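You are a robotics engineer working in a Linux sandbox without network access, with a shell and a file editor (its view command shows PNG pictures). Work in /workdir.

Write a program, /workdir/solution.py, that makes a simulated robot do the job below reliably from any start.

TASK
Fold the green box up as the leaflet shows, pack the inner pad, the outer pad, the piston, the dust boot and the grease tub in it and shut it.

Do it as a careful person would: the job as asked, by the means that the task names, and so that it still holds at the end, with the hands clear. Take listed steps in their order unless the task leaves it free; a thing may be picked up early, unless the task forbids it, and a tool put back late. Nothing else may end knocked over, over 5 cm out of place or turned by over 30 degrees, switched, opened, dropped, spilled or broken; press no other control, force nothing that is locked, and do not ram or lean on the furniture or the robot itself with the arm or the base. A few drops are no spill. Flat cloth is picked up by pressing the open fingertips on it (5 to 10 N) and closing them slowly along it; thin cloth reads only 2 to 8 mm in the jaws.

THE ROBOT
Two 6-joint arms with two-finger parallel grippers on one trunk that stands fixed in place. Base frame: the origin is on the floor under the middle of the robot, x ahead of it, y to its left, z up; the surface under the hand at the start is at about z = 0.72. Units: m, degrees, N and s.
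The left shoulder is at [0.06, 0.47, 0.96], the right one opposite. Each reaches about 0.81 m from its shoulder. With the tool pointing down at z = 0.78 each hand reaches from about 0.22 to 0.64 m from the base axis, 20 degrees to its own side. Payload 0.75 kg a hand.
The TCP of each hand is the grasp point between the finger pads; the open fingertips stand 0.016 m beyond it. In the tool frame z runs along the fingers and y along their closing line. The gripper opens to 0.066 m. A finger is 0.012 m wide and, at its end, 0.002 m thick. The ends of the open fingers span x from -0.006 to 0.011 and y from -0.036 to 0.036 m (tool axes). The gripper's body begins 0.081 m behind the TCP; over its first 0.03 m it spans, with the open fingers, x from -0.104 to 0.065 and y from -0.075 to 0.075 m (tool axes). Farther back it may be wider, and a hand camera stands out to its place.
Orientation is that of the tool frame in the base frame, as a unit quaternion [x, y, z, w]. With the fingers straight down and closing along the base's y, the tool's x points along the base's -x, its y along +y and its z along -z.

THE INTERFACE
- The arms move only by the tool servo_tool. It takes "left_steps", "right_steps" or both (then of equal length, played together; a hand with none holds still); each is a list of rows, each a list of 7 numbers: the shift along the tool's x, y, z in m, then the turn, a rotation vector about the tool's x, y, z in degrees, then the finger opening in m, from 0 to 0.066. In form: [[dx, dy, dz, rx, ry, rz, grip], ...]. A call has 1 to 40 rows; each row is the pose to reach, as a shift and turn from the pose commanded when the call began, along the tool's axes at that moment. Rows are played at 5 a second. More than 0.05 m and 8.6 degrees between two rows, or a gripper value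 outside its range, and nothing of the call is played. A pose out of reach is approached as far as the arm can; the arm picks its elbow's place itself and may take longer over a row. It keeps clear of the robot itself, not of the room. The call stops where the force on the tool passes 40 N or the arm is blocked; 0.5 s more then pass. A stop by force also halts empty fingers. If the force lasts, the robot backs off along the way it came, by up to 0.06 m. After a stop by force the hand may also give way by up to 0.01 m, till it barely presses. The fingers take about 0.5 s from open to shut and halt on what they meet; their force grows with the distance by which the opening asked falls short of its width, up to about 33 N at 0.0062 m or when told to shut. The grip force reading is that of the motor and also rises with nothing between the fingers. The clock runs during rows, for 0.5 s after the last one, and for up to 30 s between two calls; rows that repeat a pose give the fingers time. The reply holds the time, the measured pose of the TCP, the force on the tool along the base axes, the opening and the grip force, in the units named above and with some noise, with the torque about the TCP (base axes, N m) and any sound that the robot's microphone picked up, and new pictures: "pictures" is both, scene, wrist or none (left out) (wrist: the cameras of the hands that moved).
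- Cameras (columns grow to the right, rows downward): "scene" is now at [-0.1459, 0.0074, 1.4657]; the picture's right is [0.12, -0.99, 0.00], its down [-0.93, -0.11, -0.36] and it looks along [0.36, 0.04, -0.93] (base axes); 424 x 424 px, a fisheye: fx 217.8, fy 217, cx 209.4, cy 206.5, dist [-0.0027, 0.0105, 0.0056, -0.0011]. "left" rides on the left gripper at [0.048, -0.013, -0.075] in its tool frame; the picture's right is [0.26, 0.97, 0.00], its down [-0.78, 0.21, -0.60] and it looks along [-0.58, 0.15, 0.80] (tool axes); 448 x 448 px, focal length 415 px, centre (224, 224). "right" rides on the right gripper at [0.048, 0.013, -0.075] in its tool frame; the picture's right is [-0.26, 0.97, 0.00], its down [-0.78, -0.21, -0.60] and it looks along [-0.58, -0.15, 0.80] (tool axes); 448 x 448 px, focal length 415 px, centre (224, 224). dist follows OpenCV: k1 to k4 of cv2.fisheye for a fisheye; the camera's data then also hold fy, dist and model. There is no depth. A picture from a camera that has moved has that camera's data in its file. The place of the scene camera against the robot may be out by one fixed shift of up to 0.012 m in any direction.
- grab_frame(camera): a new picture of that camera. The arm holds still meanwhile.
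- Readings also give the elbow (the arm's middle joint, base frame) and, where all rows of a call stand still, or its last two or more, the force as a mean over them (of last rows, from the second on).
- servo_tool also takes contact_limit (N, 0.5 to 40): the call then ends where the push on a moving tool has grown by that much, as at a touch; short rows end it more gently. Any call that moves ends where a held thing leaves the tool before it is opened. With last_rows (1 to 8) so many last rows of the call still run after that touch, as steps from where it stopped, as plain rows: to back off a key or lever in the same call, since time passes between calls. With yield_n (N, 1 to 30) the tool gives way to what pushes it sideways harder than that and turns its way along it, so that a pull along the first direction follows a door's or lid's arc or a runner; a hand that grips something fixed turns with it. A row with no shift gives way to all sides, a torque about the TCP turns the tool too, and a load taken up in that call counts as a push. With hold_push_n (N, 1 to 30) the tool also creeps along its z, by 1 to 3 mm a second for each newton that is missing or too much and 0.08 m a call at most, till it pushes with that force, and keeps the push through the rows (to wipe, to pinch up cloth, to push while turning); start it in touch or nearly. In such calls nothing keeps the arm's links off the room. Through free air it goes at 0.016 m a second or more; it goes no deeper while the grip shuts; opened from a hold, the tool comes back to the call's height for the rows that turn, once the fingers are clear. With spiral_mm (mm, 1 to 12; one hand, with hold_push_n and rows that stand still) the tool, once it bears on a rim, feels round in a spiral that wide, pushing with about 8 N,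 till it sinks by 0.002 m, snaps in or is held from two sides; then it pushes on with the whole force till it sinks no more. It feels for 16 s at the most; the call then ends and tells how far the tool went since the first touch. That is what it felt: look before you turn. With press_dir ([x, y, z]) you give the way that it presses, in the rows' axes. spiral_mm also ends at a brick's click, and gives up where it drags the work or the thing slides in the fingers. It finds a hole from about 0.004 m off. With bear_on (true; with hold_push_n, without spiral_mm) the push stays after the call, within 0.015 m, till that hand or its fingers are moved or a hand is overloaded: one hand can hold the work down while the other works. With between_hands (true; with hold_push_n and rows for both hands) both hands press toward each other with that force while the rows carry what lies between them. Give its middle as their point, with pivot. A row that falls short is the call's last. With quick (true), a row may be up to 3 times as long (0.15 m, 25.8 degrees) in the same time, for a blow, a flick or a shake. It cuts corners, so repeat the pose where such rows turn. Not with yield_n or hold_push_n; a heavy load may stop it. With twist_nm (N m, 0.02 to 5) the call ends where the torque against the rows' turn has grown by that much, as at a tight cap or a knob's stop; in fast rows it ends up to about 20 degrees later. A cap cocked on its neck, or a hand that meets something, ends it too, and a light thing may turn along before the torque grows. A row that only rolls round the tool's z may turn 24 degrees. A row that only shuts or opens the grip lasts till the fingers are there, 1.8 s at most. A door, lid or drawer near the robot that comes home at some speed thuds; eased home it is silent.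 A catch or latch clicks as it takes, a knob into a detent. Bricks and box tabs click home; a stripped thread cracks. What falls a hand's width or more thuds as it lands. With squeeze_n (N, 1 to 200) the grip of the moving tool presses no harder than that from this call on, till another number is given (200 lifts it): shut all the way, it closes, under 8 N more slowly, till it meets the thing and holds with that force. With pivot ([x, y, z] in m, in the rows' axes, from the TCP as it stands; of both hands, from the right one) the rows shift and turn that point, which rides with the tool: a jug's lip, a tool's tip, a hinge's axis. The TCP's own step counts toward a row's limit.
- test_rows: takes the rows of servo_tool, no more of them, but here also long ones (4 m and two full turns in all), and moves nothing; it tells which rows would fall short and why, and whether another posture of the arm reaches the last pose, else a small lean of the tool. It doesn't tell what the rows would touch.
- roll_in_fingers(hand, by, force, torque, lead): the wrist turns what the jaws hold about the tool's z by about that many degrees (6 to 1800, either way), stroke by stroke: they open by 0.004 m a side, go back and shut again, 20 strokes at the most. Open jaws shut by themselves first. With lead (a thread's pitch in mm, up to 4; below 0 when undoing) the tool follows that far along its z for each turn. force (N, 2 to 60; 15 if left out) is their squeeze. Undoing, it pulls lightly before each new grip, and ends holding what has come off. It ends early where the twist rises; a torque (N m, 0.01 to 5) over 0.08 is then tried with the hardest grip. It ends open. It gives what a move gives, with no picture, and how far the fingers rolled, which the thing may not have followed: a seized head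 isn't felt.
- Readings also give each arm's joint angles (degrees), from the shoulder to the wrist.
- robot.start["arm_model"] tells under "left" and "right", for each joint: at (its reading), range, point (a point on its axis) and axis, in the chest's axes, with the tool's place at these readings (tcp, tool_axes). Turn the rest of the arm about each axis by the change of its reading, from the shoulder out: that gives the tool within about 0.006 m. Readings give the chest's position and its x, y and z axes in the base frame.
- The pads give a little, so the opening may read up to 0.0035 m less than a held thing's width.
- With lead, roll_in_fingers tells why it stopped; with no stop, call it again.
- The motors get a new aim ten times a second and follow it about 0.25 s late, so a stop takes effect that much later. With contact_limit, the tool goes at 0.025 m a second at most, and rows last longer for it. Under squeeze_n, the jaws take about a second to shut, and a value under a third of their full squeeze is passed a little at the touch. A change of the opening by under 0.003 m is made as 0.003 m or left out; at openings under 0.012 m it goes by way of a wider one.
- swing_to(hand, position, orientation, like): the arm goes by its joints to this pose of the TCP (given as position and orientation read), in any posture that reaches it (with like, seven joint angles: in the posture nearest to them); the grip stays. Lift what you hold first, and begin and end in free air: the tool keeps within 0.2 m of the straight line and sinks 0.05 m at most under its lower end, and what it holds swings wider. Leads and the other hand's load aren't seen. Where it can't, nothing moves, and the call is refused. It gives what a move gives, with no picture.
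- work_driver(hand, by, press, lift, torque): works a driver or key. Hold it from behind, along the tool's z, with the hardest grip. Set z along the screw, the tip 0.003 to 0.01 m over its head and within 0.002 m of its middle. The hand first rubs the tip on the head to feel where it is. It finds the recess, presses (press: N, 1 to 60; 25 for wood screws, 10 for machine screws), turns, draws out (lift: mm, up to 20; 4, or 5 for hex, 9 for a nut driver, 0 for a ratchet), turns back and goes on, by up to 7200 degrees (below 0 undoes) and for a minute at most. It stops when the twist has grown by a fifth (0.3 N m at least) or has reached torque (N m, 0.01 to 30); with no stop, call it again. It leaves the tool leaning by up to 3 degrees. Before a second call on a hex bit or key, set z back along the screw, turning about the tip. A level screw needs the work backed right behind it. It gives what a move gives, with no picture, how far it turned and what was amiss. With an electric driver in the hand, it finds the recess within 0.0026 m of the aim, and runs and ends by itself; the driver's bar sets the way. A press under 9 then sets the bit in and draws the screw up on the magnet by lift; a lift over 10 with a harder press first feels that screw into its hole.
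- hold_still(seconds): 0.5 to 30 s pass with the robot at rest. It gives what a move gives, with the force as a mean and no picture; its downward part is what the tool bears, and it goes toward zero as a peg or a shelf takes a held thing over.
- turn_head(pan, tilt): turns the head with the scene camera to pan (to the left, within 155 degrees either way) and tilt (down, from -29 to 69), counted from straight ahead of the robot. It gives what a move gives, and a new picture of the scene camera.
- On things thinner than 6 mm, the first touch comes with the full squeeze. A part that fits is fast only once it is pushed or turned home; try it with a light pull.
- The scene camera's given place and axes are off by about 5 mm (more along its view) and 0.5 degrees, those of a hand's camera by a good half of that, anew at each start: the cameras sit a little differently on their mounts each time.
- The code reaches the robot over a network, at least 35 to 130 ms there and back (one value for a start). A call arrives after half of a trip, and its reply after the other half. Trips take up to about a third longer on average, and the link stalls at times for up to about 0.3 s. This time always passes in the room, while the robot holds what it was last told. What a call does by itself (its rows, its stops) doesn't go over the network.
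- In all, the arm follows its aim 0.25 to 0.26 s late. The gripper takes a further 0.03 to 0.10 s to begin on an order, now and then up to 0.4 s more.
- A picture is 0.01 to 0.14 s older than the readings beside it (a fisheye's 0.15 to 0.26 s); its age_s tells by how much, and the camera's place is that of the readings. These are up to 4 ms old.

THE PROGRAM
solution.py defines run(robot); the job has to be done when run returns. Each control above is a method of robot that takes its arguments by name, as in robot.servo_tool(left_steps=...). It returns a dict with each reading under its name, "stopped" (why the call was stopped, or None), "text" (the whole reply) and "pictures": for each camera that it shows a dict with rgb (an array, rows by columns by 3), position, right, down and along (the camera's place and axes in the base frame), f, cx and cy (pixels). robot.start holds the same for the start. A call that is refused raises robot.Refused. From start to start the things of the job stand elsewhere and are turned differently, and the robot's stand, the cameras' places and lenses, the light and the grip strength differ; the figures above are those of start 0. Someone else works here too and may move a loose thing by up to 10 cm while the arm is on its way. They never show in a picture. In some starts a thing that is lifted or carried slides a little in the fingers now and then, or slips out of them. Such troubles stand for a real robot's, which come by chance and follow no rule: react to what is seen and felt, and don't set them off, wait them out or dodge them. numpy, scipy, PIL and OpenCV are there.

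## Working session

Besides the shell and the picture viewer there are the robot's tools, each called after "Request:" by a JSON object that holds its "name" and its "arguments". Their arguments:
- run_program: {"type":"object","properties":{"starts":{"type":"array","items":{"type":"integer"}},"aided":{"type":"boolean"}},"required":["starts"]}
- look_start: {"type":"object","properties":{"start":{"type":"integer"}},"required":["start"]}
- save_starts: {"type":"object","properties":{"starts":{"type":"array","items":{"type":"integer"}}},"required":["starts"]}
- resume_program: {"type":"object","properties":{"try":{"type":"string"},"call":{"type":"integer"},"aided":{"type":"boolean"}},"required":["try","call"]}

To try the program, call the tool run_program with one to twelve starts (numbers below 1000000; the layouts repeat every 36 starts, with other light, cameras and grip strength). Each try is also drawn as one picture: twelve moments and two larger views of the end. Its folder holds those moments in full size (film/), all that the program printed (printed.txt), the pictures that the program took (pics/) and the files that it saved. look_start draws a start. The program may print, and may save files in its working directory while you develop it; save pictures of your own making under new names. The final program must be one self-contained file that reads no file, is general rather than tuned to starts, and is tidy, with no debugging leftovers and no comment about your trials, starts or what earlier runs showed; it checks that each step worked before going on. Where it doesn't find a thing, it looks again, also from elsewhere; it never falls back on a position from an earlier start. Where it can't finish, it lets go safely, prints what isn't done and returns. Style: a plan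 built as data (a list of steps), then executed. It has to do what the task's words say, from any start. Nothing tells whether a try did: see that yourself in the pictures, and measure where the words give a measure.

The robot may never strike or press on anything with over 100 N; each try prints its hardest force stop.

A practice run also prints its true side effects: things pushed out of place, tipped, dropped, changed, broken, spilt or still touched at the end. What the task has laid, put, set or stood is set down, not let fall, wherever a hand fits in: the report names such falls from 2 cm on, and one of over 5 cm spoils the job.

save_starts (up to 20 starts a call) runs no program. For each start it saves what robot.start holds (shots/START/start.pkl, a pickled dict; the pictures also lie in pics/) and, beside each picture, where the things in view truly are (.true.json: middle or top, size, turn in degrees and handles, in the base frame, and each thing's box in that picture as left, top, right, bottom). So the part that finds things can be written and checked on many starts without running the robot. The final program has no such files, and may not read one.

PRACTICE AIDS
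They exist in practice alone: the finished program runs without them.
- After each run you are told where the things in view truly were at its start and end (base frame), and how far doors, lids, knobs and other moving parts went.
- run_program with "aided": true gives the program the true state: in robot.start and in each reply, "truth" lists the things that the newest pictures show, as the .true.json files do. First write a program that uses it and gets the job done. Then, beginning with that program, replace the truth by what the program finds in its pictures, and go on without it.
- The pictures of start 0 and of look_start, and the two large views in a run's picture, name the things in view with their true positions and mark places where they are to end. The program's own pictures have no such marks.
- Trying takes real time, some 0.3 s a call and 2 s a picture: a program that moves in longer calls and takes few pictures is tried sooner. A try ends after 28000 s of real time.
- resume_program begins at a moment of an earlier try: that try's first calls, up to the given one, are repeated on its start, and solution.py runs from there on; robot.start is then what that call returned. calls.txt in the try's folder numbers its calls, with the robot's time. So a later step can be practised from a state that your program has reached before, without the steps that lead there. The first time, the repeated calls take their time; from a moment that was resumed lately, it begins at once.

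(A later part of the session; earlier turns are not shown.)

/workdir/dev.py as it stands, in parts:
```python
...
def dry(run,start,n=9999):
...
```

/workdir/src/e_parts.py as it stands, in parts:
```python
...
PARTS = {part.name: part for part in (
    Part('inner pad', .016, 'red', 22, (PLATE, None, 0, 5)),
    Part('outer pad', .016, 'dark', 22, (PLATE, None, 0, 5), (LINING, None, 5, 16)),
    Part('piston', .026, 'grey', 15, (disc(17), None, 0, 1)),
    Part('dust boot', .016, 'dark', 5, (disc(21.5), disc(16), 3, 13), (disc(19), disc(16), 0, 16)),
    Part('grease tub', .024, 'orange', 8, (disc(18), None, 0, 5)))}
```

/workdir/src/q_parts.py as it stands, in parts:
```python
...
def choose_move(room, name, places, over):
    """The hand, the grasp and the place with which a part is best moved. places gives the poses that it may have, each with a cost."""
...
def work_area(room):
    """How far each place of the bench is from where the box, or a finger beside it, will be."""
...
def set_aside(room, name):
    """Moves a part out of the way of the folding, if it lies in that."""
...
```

```bash
cd /workdir; cat > sumry.sh <<'E'
#!/bin/bash
# sumry.sh RUN : troubles and progress of each start
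for d in runs/$(printf %03d $1)_start*; do echo "# $d: $(grep '^==' $d/printed.txt | tail -1)"; grep -v '^==\|^[0-9]\|^head\|^slide\|^pair\|^parts\|^calib\|^look\|^put\| cost [0-9]\|left the tool' $d/printed.txt | cut -c1-${2:-110} | sed 's/(the readings.*//' | uniq -c; done
E
chmod +x sumry.sh; ./sumry.sh 69
```

```text
# runs/069_start0: == 9 fold the left back ear in | call 278 t 492
      1 stopped: stopped in row 2 (left hand): the force on the tool passed its limit at 40 N 
      4 fold the left back ear in: the box does not look as it should
      1 GAVE UP
# runs/069_start10: == 24 shut the lid | call 767 t 1469
      1 pack the inner pad: the inner pad slipped from the fingers
      1 pack the inner pad: the inner pad had been moved
      1 pack the piston: the box has been moved
      1 stopped: stopped in row 7 (left hand): the force on the tool passed its limit at 52 N 
# runs/069_start14: == 2 clear the inner pad out of the way | call 38 t 66
# runs/069_start17: == 2 clear the inner pad out of the way | call 39 t 69
# runs/069_start20: == 15 fold the front wall up and roll the inner wall over | call 536 t 1030
      1 clear the inner pad out of the way: the inner pad slipped from the fingers
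      1 clear the inner pad out of the way: the inner pad had been moved
      1 stopped: stopped in row 11 (left hand): the force on the tool passed its limit at 40 N 
      1 fold the right side up: the box does not slide
      1 fold the left back ear in: the box has been moved
      3 stand the left side upright: the box has been moved
      1 fold the right back ear in: the box has been moved
      4 fold the front wall up and roll the inner wall over: the right hand cannot get at the inner wall
      1 GAVE UP
# runs/069_start26: == 24 shut the lid | call 749 t 1480
      1 fold the right side up: the box does not get to its place
      1 stopped: stopped in row 7 (left hand): the force on the tool passed its limit at 40 N 
      1 stopped: stopped in row 3 (left hand): the force on the tool passed its limit at 50 N 
      1 stopped: stopped in row 9 (left hand): the force on the tool passed its limit at 40 N 
      1 stopped: stopped in row 11 (left hand): the force on the tool passed its limit at 40 N 
      1 stopped: stopped in row 10 (left hand): the force on the tool passed its limit at 40 N 
# runs/069_start3: == 24 shut the lid | call 687 t 1315
      1 pack the outer pad: the outer pad had been moved
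      1 stopped: stopped in row 9 (left hand): the force on the tool passed its limit at 40 N 
      1 stopped: stopped in row 5 (left hand): the force on the tool passed its limit at 40 N 
# runs/069_start34: == 24 shut the lid | call 721 t 1379
      1 pack the inner pad: the inner pad slipped from the fingers
      1 pack the inner pad: the inner pad had been moved
      1 pack the grease tub: the grease tub is not in sight
      1 stopped: stopped in row 8 (left hand): the force on the tool passed its limit at 40 N 
```

```bash
cd /workdir
ls -la runs/069_start17 runs/069_start14 | head -30; tail -3 runs/069_start17/calls.txt; tail -3 runs/069_start17/printed.txt | cut -c1-200; free -m; nproc; cat /sys/fs/cgroup/memory.max /sys/fs/cgroup/memory.events 2>/dev/null
```

```text
runs/069_start14:
total 1096
drwxr-xr-x  4 agent agent   4096 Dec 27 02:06 .
drwxr-xr-x 85 agent agent   4096 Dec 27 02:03 ..
-rw-r--r--  1 agent agent    779 Jan  1  1970 calls.txt
drwxr-xr-x  2 agent agent   4096 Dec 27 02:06 film
-rw-r--r--  1 agent agent 969859 Jan  1  1970 film.png
drwxr-xr-x  2 agent agent   4096 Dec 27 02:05 pics
-rw-r--r--  1 agent agent    390 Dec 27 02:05 printed.txt
-rw-r--r--  1 agent agent 124006 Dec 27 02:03 solution.py

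runs/069_start17:
total 1060
drwxr-xr-x  4 agent agent   4096 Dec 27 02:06 .
drwxr-xr-x 85 agent agent   4096 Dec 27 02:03 ..
-rw-r--r--  1 agent agent    800 Jan  1  1970 calls.txt
drwxr-xr-x  2 agent agent   4096 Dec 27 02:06 film
-rw-r--r--  1 agent agent 933801 Jan  1  1970 film.png
drwxr-xr-x  2 agent agent   4096 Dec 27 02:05 pics
-rw-r--r--  1 agent agent    388 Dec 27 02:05 printed.txt
-rw-r--r--  1 agent agent 124006 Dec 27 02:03 solution.py
37 66.8 s servo_tool
38 67.9 s servo_tool
39 69.0 s hold_still
== 1 find the parts | call 22 t 36
parts {'inner pad': ([0.27, -0.043], 0.9), 'outer pad': ([0.414, -0.129], 0.92), 'piston': ([0.252, -0.158], 0.78), 'dust boot': ([0.587, -0.189], 0.87), 'grease tub': ([0.504, -0.147], 0.91)} 13
== 2 clear the inner pad out of the way | call 39 t 69
               total        used        free      shared  buff/cache   available
Mem:            3984         283        3767          13         115        3701
Swap:              0           0           0
2
```

```bash
cd /workdir; grep -A16 '== 8 ' runs/069_start0/printed.txt | grep -v '^slide\|^box\|^head' | cut -c1-170; sed -n '/== 8 /,/== 9 /p' runs/069_start0/printed.txt | tail -12 | cut -c1-170; grep -h 'outer pad' runs/069_start0/printed.txt | cut -c1-150 | head
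```

```text
== 8 fold the left side up | call 187 t 324
197  fit 156 0.91 moved -2 4 0.7 err -8 3 0.2  | 
209  fit 169 0.91 moved 0 -0 -0.2 err -8 3 -0.0  | 
pair cost 0.29
floor right [ 0.    0.52 -0.86] cost 0.02 slack 14 gap 39 q [45. 48. 70. 28. 43. 28.]
243  fit 146 0.92 moved 5 -1 -0.4 err -7 3 -0.0 sideL 14(15) | 
sideL left [ 0.09 -0.   -1.  ] cost 0.00 slack 27 gap 15 q [ 59.  31. 100.  -9.  44. -27.]
247 work       tip -39 52 14.9 miss -3.1 1.6 -4.2 F -12 11 5 w 65.8 g 1 | fearL -1.0 sideL 30.7 sideR 89.9 | 499 47 721 y-4 t0
253 held       tip -37 49 15.4 miss -1.4 -0.9 -3.7 F -8 8 2 w 65.8 g 1 |  | 501 45 722 y-4 t0
256  fit 16 0.20 moved 0 -5 -3.7 err -75 4 -0.4 sideL 50(27)? fearL -25(-1)? bearL -2(0)? | 
head 0.28 33 134 0.91 76
259  fit 88 0.86 moved 5 3 0.1 err -7 1 -0.2 sideL 27(27) fearL -1(-1) bearL -3(0) | 
sideL left [ 0.08 -0.14 -0.99] cost 0.65 slack 22 gap 12 q [ 48.  33.  94.   1.  42. 131.]
264 work       tip -41 51 14.4 miss -4.9 1.0 -5.4 F -19 11 5 w 66.0 g 2 | bearR -34.1 sideL 68.9 | 542 43 721 y-4 t0
270 held       tip -40 50 15.1 miss -3.5 -0.4 -4.6 F -7 3 2 w 66.0 g 1 | sideL 70.2 | 542 42 722 y-4 t0
273  fit 99 0.65 moved 21 1 -1.8 err -27 2 -2.0 sideL 112(37) fearL 1(-1)? bearL -17(0)? | 
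== 9 fold the left back ear in | call 278 t 492
parts {'inner pad': ([0.481, -0.061], 0.92), 'outer pad': ([0.578, -0.128], 0.83), 'piston': ([0.503, -0.172], 0.95), 'dust boot': ([0.356, -0.129], 0
== 3 clear the outer pad out of the way | call 57 t 98
```

```bash
cd /workdir; sed -n '/== 8 /,/== 9 /p' runs/069_start0/printed.txt | grep -v '^slide\|^box\|^head' | sed -n '5,16p' | cut -c1-150; dmesg 2>/dev/null | tail -3; cat > /tmp/m1.py <<'E'
import sys; sys.path.insert(0,'/workdir')
import dev; from dev import *
import time, resource
def rss(t): print(t, resource.getrusage(resource.RUSAGE_SELF).ru_maxrss//1000,'MB', '%.1fs'%time.process_time())
rss('import')
rig,room=dry(65,17); room.unsure=set(); rss('load')
work_area(room); rss('work_area')
def fake(room,name,places,over):
    h,g,p=choose_move(room,name,places,over); room.parts[name]=p
dev.move_part=fake
for n in PARTS: set_aside(room,n); rss(n)
E
python3 /tmp/m1.py | cut -c1-100; grep -n 'def distances' -B8 -A14 src/f_map.py
```

```text
floor right [ 0.    0.52 -0.86] cost 0.02 slack 14 gap 39 q [45. 48. 70. 28. 43. 28.]
216  fit 118 0.91 moved 3 1 0.1 err -5 3 0.0 sideL -1(0) | 
sideL left [ 0.02 -0.   -1.  ] cost 0.02 slack 19 gap 14 q [ 58.  30.  99.  -4.  49. -31.]
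222 work       tip -110 52 13.6 miss 3.1 2.5 -4.1 F -13 10 13 w 47.6 g 0 | sideL 0.6 sideR 90.6 | 426 57 721 y0 t0
225  fit 162 0.94 moved 0 -0 0.1 err -6 3 0.0 sideL 2(1) | 
sideL left [ 0.  0. -1.] cost 0.00 slack 19 gap 15 q [ 58.  30.  98.  -3.  50. -32.]
231 work       tip -110 53 13.4 miss 2.8 3.5 -4.2 F -14 10 14 w 47.3 g 0 | sideL 1.5 | 426 58 721 y0 t0
stopped: stopped in row 2 (left hand): the force on the tool passed its limit at 40 N (the readings are from after the stop); the commanded pose is no
235  fit 123 0.93 moved 1 1 -0.0 err -6 3 -0.1 sideL 0(2) | 
sideL left [ 0.04 -0.   -1.  ] cost 0.02 slack 20 gap 17 q [ 59.  30.  99.  -6.  48. -30.]
240 work       tip -115 51 14.6 miss -2.0 1.1 -2.5 F -18 12 17 w 51.5 g 7 | sideL 36.8 | 429 57 721 y-1 t0
243  fit 146 0.92 moved 5 -1 -0.4 err -7 3 -0.0 sideL 14(15) | 
import 83 MB 0.6s
load 172 MB 0.8s
work_area 1085 MB 2.3s
inner pad right cost 0.81 z [ 0.  0. -1.] [ 0.269 -0.042] -> [ 0.544 -0.26 ] 135
inner pad 1085 MB 3.8s
outer pad right cost 0.56 z [ 0.  0. -1.] [ 0.413 -0.129] -> [ 0.532 -0.368] 30
outer pad 1087 MB 5.5s
piston right cost 1.15 z [-0.12 -0.12 -0.98] [ 0.25  -0.158] -> [ 0.328 -0.38 ] -30
piston 1087 MB 8.3s
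dust boot 1087 MB 9.9s
grease tub right cost 0.55 z [ 0.  0. -1.] [ 0.503 -0.146] -> [ 0.436 -0.404] -30
grease tub 1087 MB 12.5s
3-# up to a height not much over its width.
4-
5-def block(pose, low, high, radius=0.):
6-    """A solid between two corners, in the axes of a pose; its edges along z are rounded with a radius."""
7-    low, high = np.asarray(low, float), np.asarray(high, float)
8-    return inv(pose @ frame(p=(low + high) / 2)), (high - low) / 2 - (radius, radius, 0), radius
9-
10-
11:def distances(points, solids):
12-    """How far each point lies outside of the nearest solid."""
13-    if not solids:
14-        return np.full(len(points), 1.)
15-
16-    def joined(a, b):
17-        return np.hypot(np.maximum(a, 0), np.maximum(b, 0)) + np.minimum(np.maximum(a, b), 0)
18-
19-    T, half, radius = (np.array(column) for column in zip(*solids))
20-    x, y, z = np.moveaxis(np.abs(points @ T[:, :3, :3].transpose(0, 2, 1) + T[:, None, :3, 3]) - half[:, None], 2, 0)
21-    return joined(joined(x, y) - radius[:, None], z).min(0)
22-
23-
24-DECK = block(np.eye(4), (-.5, -.8, TABLE + .02), (.183, .8, .836))
25-BENCH = block(np.eye(4), (0, -1, 0), (1.2, 1, TABLE))
```

```bash
cd /workdir; for s in 0 3 10 20 26 34; do echo "# $s"; grep -h ' work .*\(side\|wing\|flap\)\|held ' runs/069_start$s/printed.txt | grep -v 'top ' | sed -E 's/^([0-9]+) (work|held) .* w ([0-9.]+) g ([0-9]+) \|(.*)\|.*/\2 w\3 \5/' | sed -E 's/ (bear|fear)[LR] [-0-9.]+//g' | awk '{printf "%s; ", $0} END {print ""}' | sed 's/work //g; s/  */ /g; s/w6[56]\.[0-9] //g' | cut -c1-520; grep -h ' roll \| pinch \| rub \| seat \| near ' runs/069_start$s/printed.txt | sed -E 's/^([0-9]+) ([a-z]+) .*tip ([-0-9. ]+) miss.* w ([0-9.]+) g ([0-9]+) \|(.*)\|.*t[0-9]+/\2 (\3) \6/' | sed -E 's/ (bear|fear)[LR] [-0-9.]+//g'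 | awk '{printf "%s; ", $0} END {print ""}' | sed 's/  */ /g' | cut -c1-420; done
```

```text
# 0
w46.5 sideR 5.4 wingR 0.5 ; sideR 137.2 ; held sideR 158.7 ; w47.6 sideL 0.6 sideR 90.6 ; w47.3 sideL 1.5 ; w51.5 sideL 36.8 ; sideL 30.7 sideR 89.9 ; held ; sideL 68.9 ; held sideL 70.2 ; 

# 3
w47.9 sideR 3.5 ; sideR 136.5 ; held sideR 150.9 ; w48.5 sideL 0.9 sideR 87.5 ; w57.1 sideL 39.4 ; sideL 143.1 ; held sideL 157.3 ; stopped: stopped in row 39 (right hand): the held thing left the tool; the commanded pose is now the measured one []; w54.1 back -0.1 flap 0.6 inner 99.8 sideR 90.1 wingL 38.6 wingR 0.6 ; wingL 153.8 ; held wingL 156.3 ; w48.2 wingL 92.8 wingR 0.1 ; w47.5 wingR 6.6 ; wingR 157.2 ; held wingR 160.5 ; w47.5 front 89.5 wingR 95.4 ; w55.4 flap 38.2 ; flap 121.3 ; 
near (-109 -39 33.7) sideL 92.0 ; near (113 -16 35.1) sideR 92.0 ; == 15 fold the front wall up and roll the inner wall over | call 354 t 667; roll (-20 -66 9.6) front 90.5 inner 57.4 top 98.2 ; pinch (-19 -75 11.7) back 0.5 inner 110.2 sideL 91.5 top 69.9 ; rub (-19 -75 6.1) inner 100.9 top 79.5 heard=click, click; 
# 10
w46.6 sideR 1.4 ; w46.8 sideR 2.3 wingR 0.6 ; w49.3 sideR 34.8 ; sideR 137.7 ; held sideR 159.1 ; w46.2 sideL 1.0 sideR 92.1 ; w46.2 sideL 0.3 ; w56.5 sideL 39.1 ; sideL 144.0 ; held sideL 156.6 ; w48.3 flap 0.5 ; w48.1 sideL 90.9 ; w54.8 wingL 39.0 ; wingL 147.9 ; held sideR 90.9 wingL 151.4 ; w46.0 inner 99.8 wingL 89.8 wingR 8.1 ; wingR 150.4 ; held wingR 154.7 ; w56.3 flap 38.8 wingR 91.7 ; flap 123.8 ; 
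near (-108 -42 32.5) sideL 91.9 ; near (115 -16 35.1) sideR 92.0 ; == 15 fold the front wall up and roll the inner wall over | call 396 t 742; roll (-18 -65 21.2) front 90.7 inner 45.2 sideL 91.4 sideR 91.4 top 98.6 ; pinch (-17 -70 20.6) inner 74.8 top 86.0 ; rub (-16 -70 19.0) ; seat (-20 -72 22.1) front 88.6 inner 76.0 top 87.3 ; seat (-21 -72 20.4) inner 78.4 top 85.7 ; seat (-22 -73 18.7) inner 79.1 top 85.2 ; r
# 20
w46.0 sideR 0.5 ; w45.8 sideR 2.6 ; w50.4 sideR 35.4 ; sideR 136.8 ; held sideR 148.4 ; w45.8 sideL 1.0 sideR 86.8 wingL 0.5 ; w46.7 sideL 5.2 ; sideL 10.7 ; held ; sideL 141.6 ; held sideL 152.3 ; 
near (-110 -42 33.6) sideL 92.0 ; near (113 -14 37.1) sideR 91.9 ; == 15 fold the front wall up and roll the inner wall over | call 536 t 1030; fold the front wall up and roll the inner wall over: the right hand cannot get at the inner wall; fold the front wall up and roll the inner wall over: the right hand cannot get at the inner wall; fold the front wall up and roll the inner wall over: the right hand cannot get a
# 26
w48.9 sideR 6.2 ; sideR 137.3 ; held sideR 159.1 ; w47.7 sideR 91.3 wingL 0.5 ; w54.6 sideL 37.1 ; sideL 144.8 ; held sideL 159.0 ; w47.5 flap 0.6 inner 99.8 sideR 90.6 wingL 6.7 wingR 0.6 ; wingL 144.9 ; held wingL 152.9 ; w45.4 front 89.5 wingL 90.6 ; w46.3 wingR 1.4 ; w48.7 wingR 34.4 ; wingR 152.1 ; held wingR 161.9 ; w44.9 flap 2.4 wingR 96.3 ; w54.7 flap 37.6 ; flap 121.5 ; 
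near (-109 -41 31.7) sideL 92.0 ; near (114 -15 36.5) sideR 92.0 ; == 15 fold the front wall up and roll the inner wall over | call 434 t 842; roll (-19 -64 12.8) front 90.5 inner 54.2 top 98.5 ; pinch (-19 -74 14.3) back 0.8 inner 111.0 sideL 91.5 top 69.1 ; rub (-20 -73 3.0) back 0.2 inner 102.1 top 78.3 ; seat (-29 -80 4.2) inner 101.4 top 79.0 ; seat (-26 -80 5.1) top 79.5 heard=click, click; 
# 34
w47.7 sideR 4.9 ; sideR 137.1 ; held sideR 153.5 ; w45.1 sideR 88.5 ; w45.4 sideL 2.9 ; w55.4 sideL 38.6 ; sideL 143.2 ; held sideL 156.0 ; w51.8 flap 0.5 wingL 35.5 wingR 0.7 ; wingL 149.1 ; held wingL 152.1 ; w45.4 inner 98.3 wingL 90.5 wingR 5.7 ; wingR 145.6 ; held wingR 153.7 ; w44.8 wingR 90.9 ; w47.0 flap 11.0 ; flap 122.9 ; 
near (-108 -40 32.4) sideL 92.0 ; near (113 -16 34.8) sideR 92.1 ; == 15 fold the front wall up and roll the inner wall over | call 340 t 661; roll (-18 -63 14.5) front 90.6 inner 51.9 top 98.1 ; pinch (-18 -69 15.3) inner 91.0 sideL 91.4 top 75.8 ; rub (-18 -70 11.0) front 88.9 inner 93.5 ; seat (-23 -72 18.3) inner 96.1 top 74.6 ; seat (-23 -76 15.8) front 90.4 inner 103.8 top 76.6 ; seat (-24 -77 7.0) front 89.7 i
```

```bash
cd /workdir; ls; wc -l src/*.py; ls runs 2>/dev/null | tail -5; cat build.sh; cat sumry.sh
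```

```text
__pycache__
base0.py
build.sh
bundle.py
cal4.pkl
calfit.py
dev.py
errfit.py
exp
geo.py
old
pics
rect.py
runs
shots
solution.py
src
start0
sumry.sh
tab.py
tipfit.py
top.py
v
    63 src/a_head.py
    51 src/b_kin.py
    48 src/c_model.py
   159 src/d_see.py
   151 src/e_fit.py
   110 src/e_parts.py
    85 src/f_map.py
   292 src/f_rig.py
   171 src/g_room.py
    99 src/h_survey.py
   114 src/i_check.py
   129 src/k_shift.py
   146 src/m_crease.py
   110 src/n_ears.py
   166 src/o_front.py
   104 src/p_lid.py
   185 src/q_parts.py
    11 src/r_stage.py
    51 src/s_plan.py
  2245 total
069_start17
069_start20
069_start26
069_start3
069_start34
#!/bin/bash
# build.sh exp/X.py [RUN:START:CALL|last ...]
cd /workdir; cat src/[a-y]_*.py exp/devkit.py > solution.py; X=$1; shift
if [ -n "$1" ]; then python3 - "$@" >> solution.py <<'P'
import sys,glob,zlib,base64,pickle
out=[]
for spec in sys.argv[1:]:
    run,start,call=spec.split(':')
    f=glob.glob(f'/workdir/runs/{int(run):03d}_start{start}')[0]; A=pickle.load(open(f+'/log.pkl','rb'))
    e=[e for e in A if 'reply' in e and (call=='last' or e['n']<=int(call))][-1]
    n=[int(l.split()[0]) for l in open(f+'/calls.txt') if l.split()[0].isdigit() and abs(float(l.split()[1])-e['reply']['time'])<.06 and 'grab' not in l][-1]
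    b=pickle.dumps(dict(n=n,time=e['reply']['time'],arms=e['arms'],scene_error=e['scene_error'],clicks=e.get('clicks',0),state=pickle.loads(e['state']),bench=A[-1]['bench']))
    out.append(base64.b64encode(zlib.compress(b)).decode()); print('try',f.split('/')[-1],'call',n,file=sys.stderr)
print('RESUME =',repr(out))
P
else echo 'RESUME = None' >> solution.py; fi
cat $X >> solution.py; python3 -m py_compile solution.py
#!/bin/bash
# sumry.sh RUN : troubles and progress of each start
for d in runs/$(printf %03d $1)_start*; do echo "# $d: $(grep '^==' $d/printed.txt | tail -1)"; grep -v '^==\|^[0-9]\|^head\|^slide\|^pair\|^parts\|^calib\|^look\|^put\| cost [0-9]\|left the tool' $d/printed.txt | cut -c1-${2:-110} | sed 's/(the readings.*//' | uniq -c; done
```

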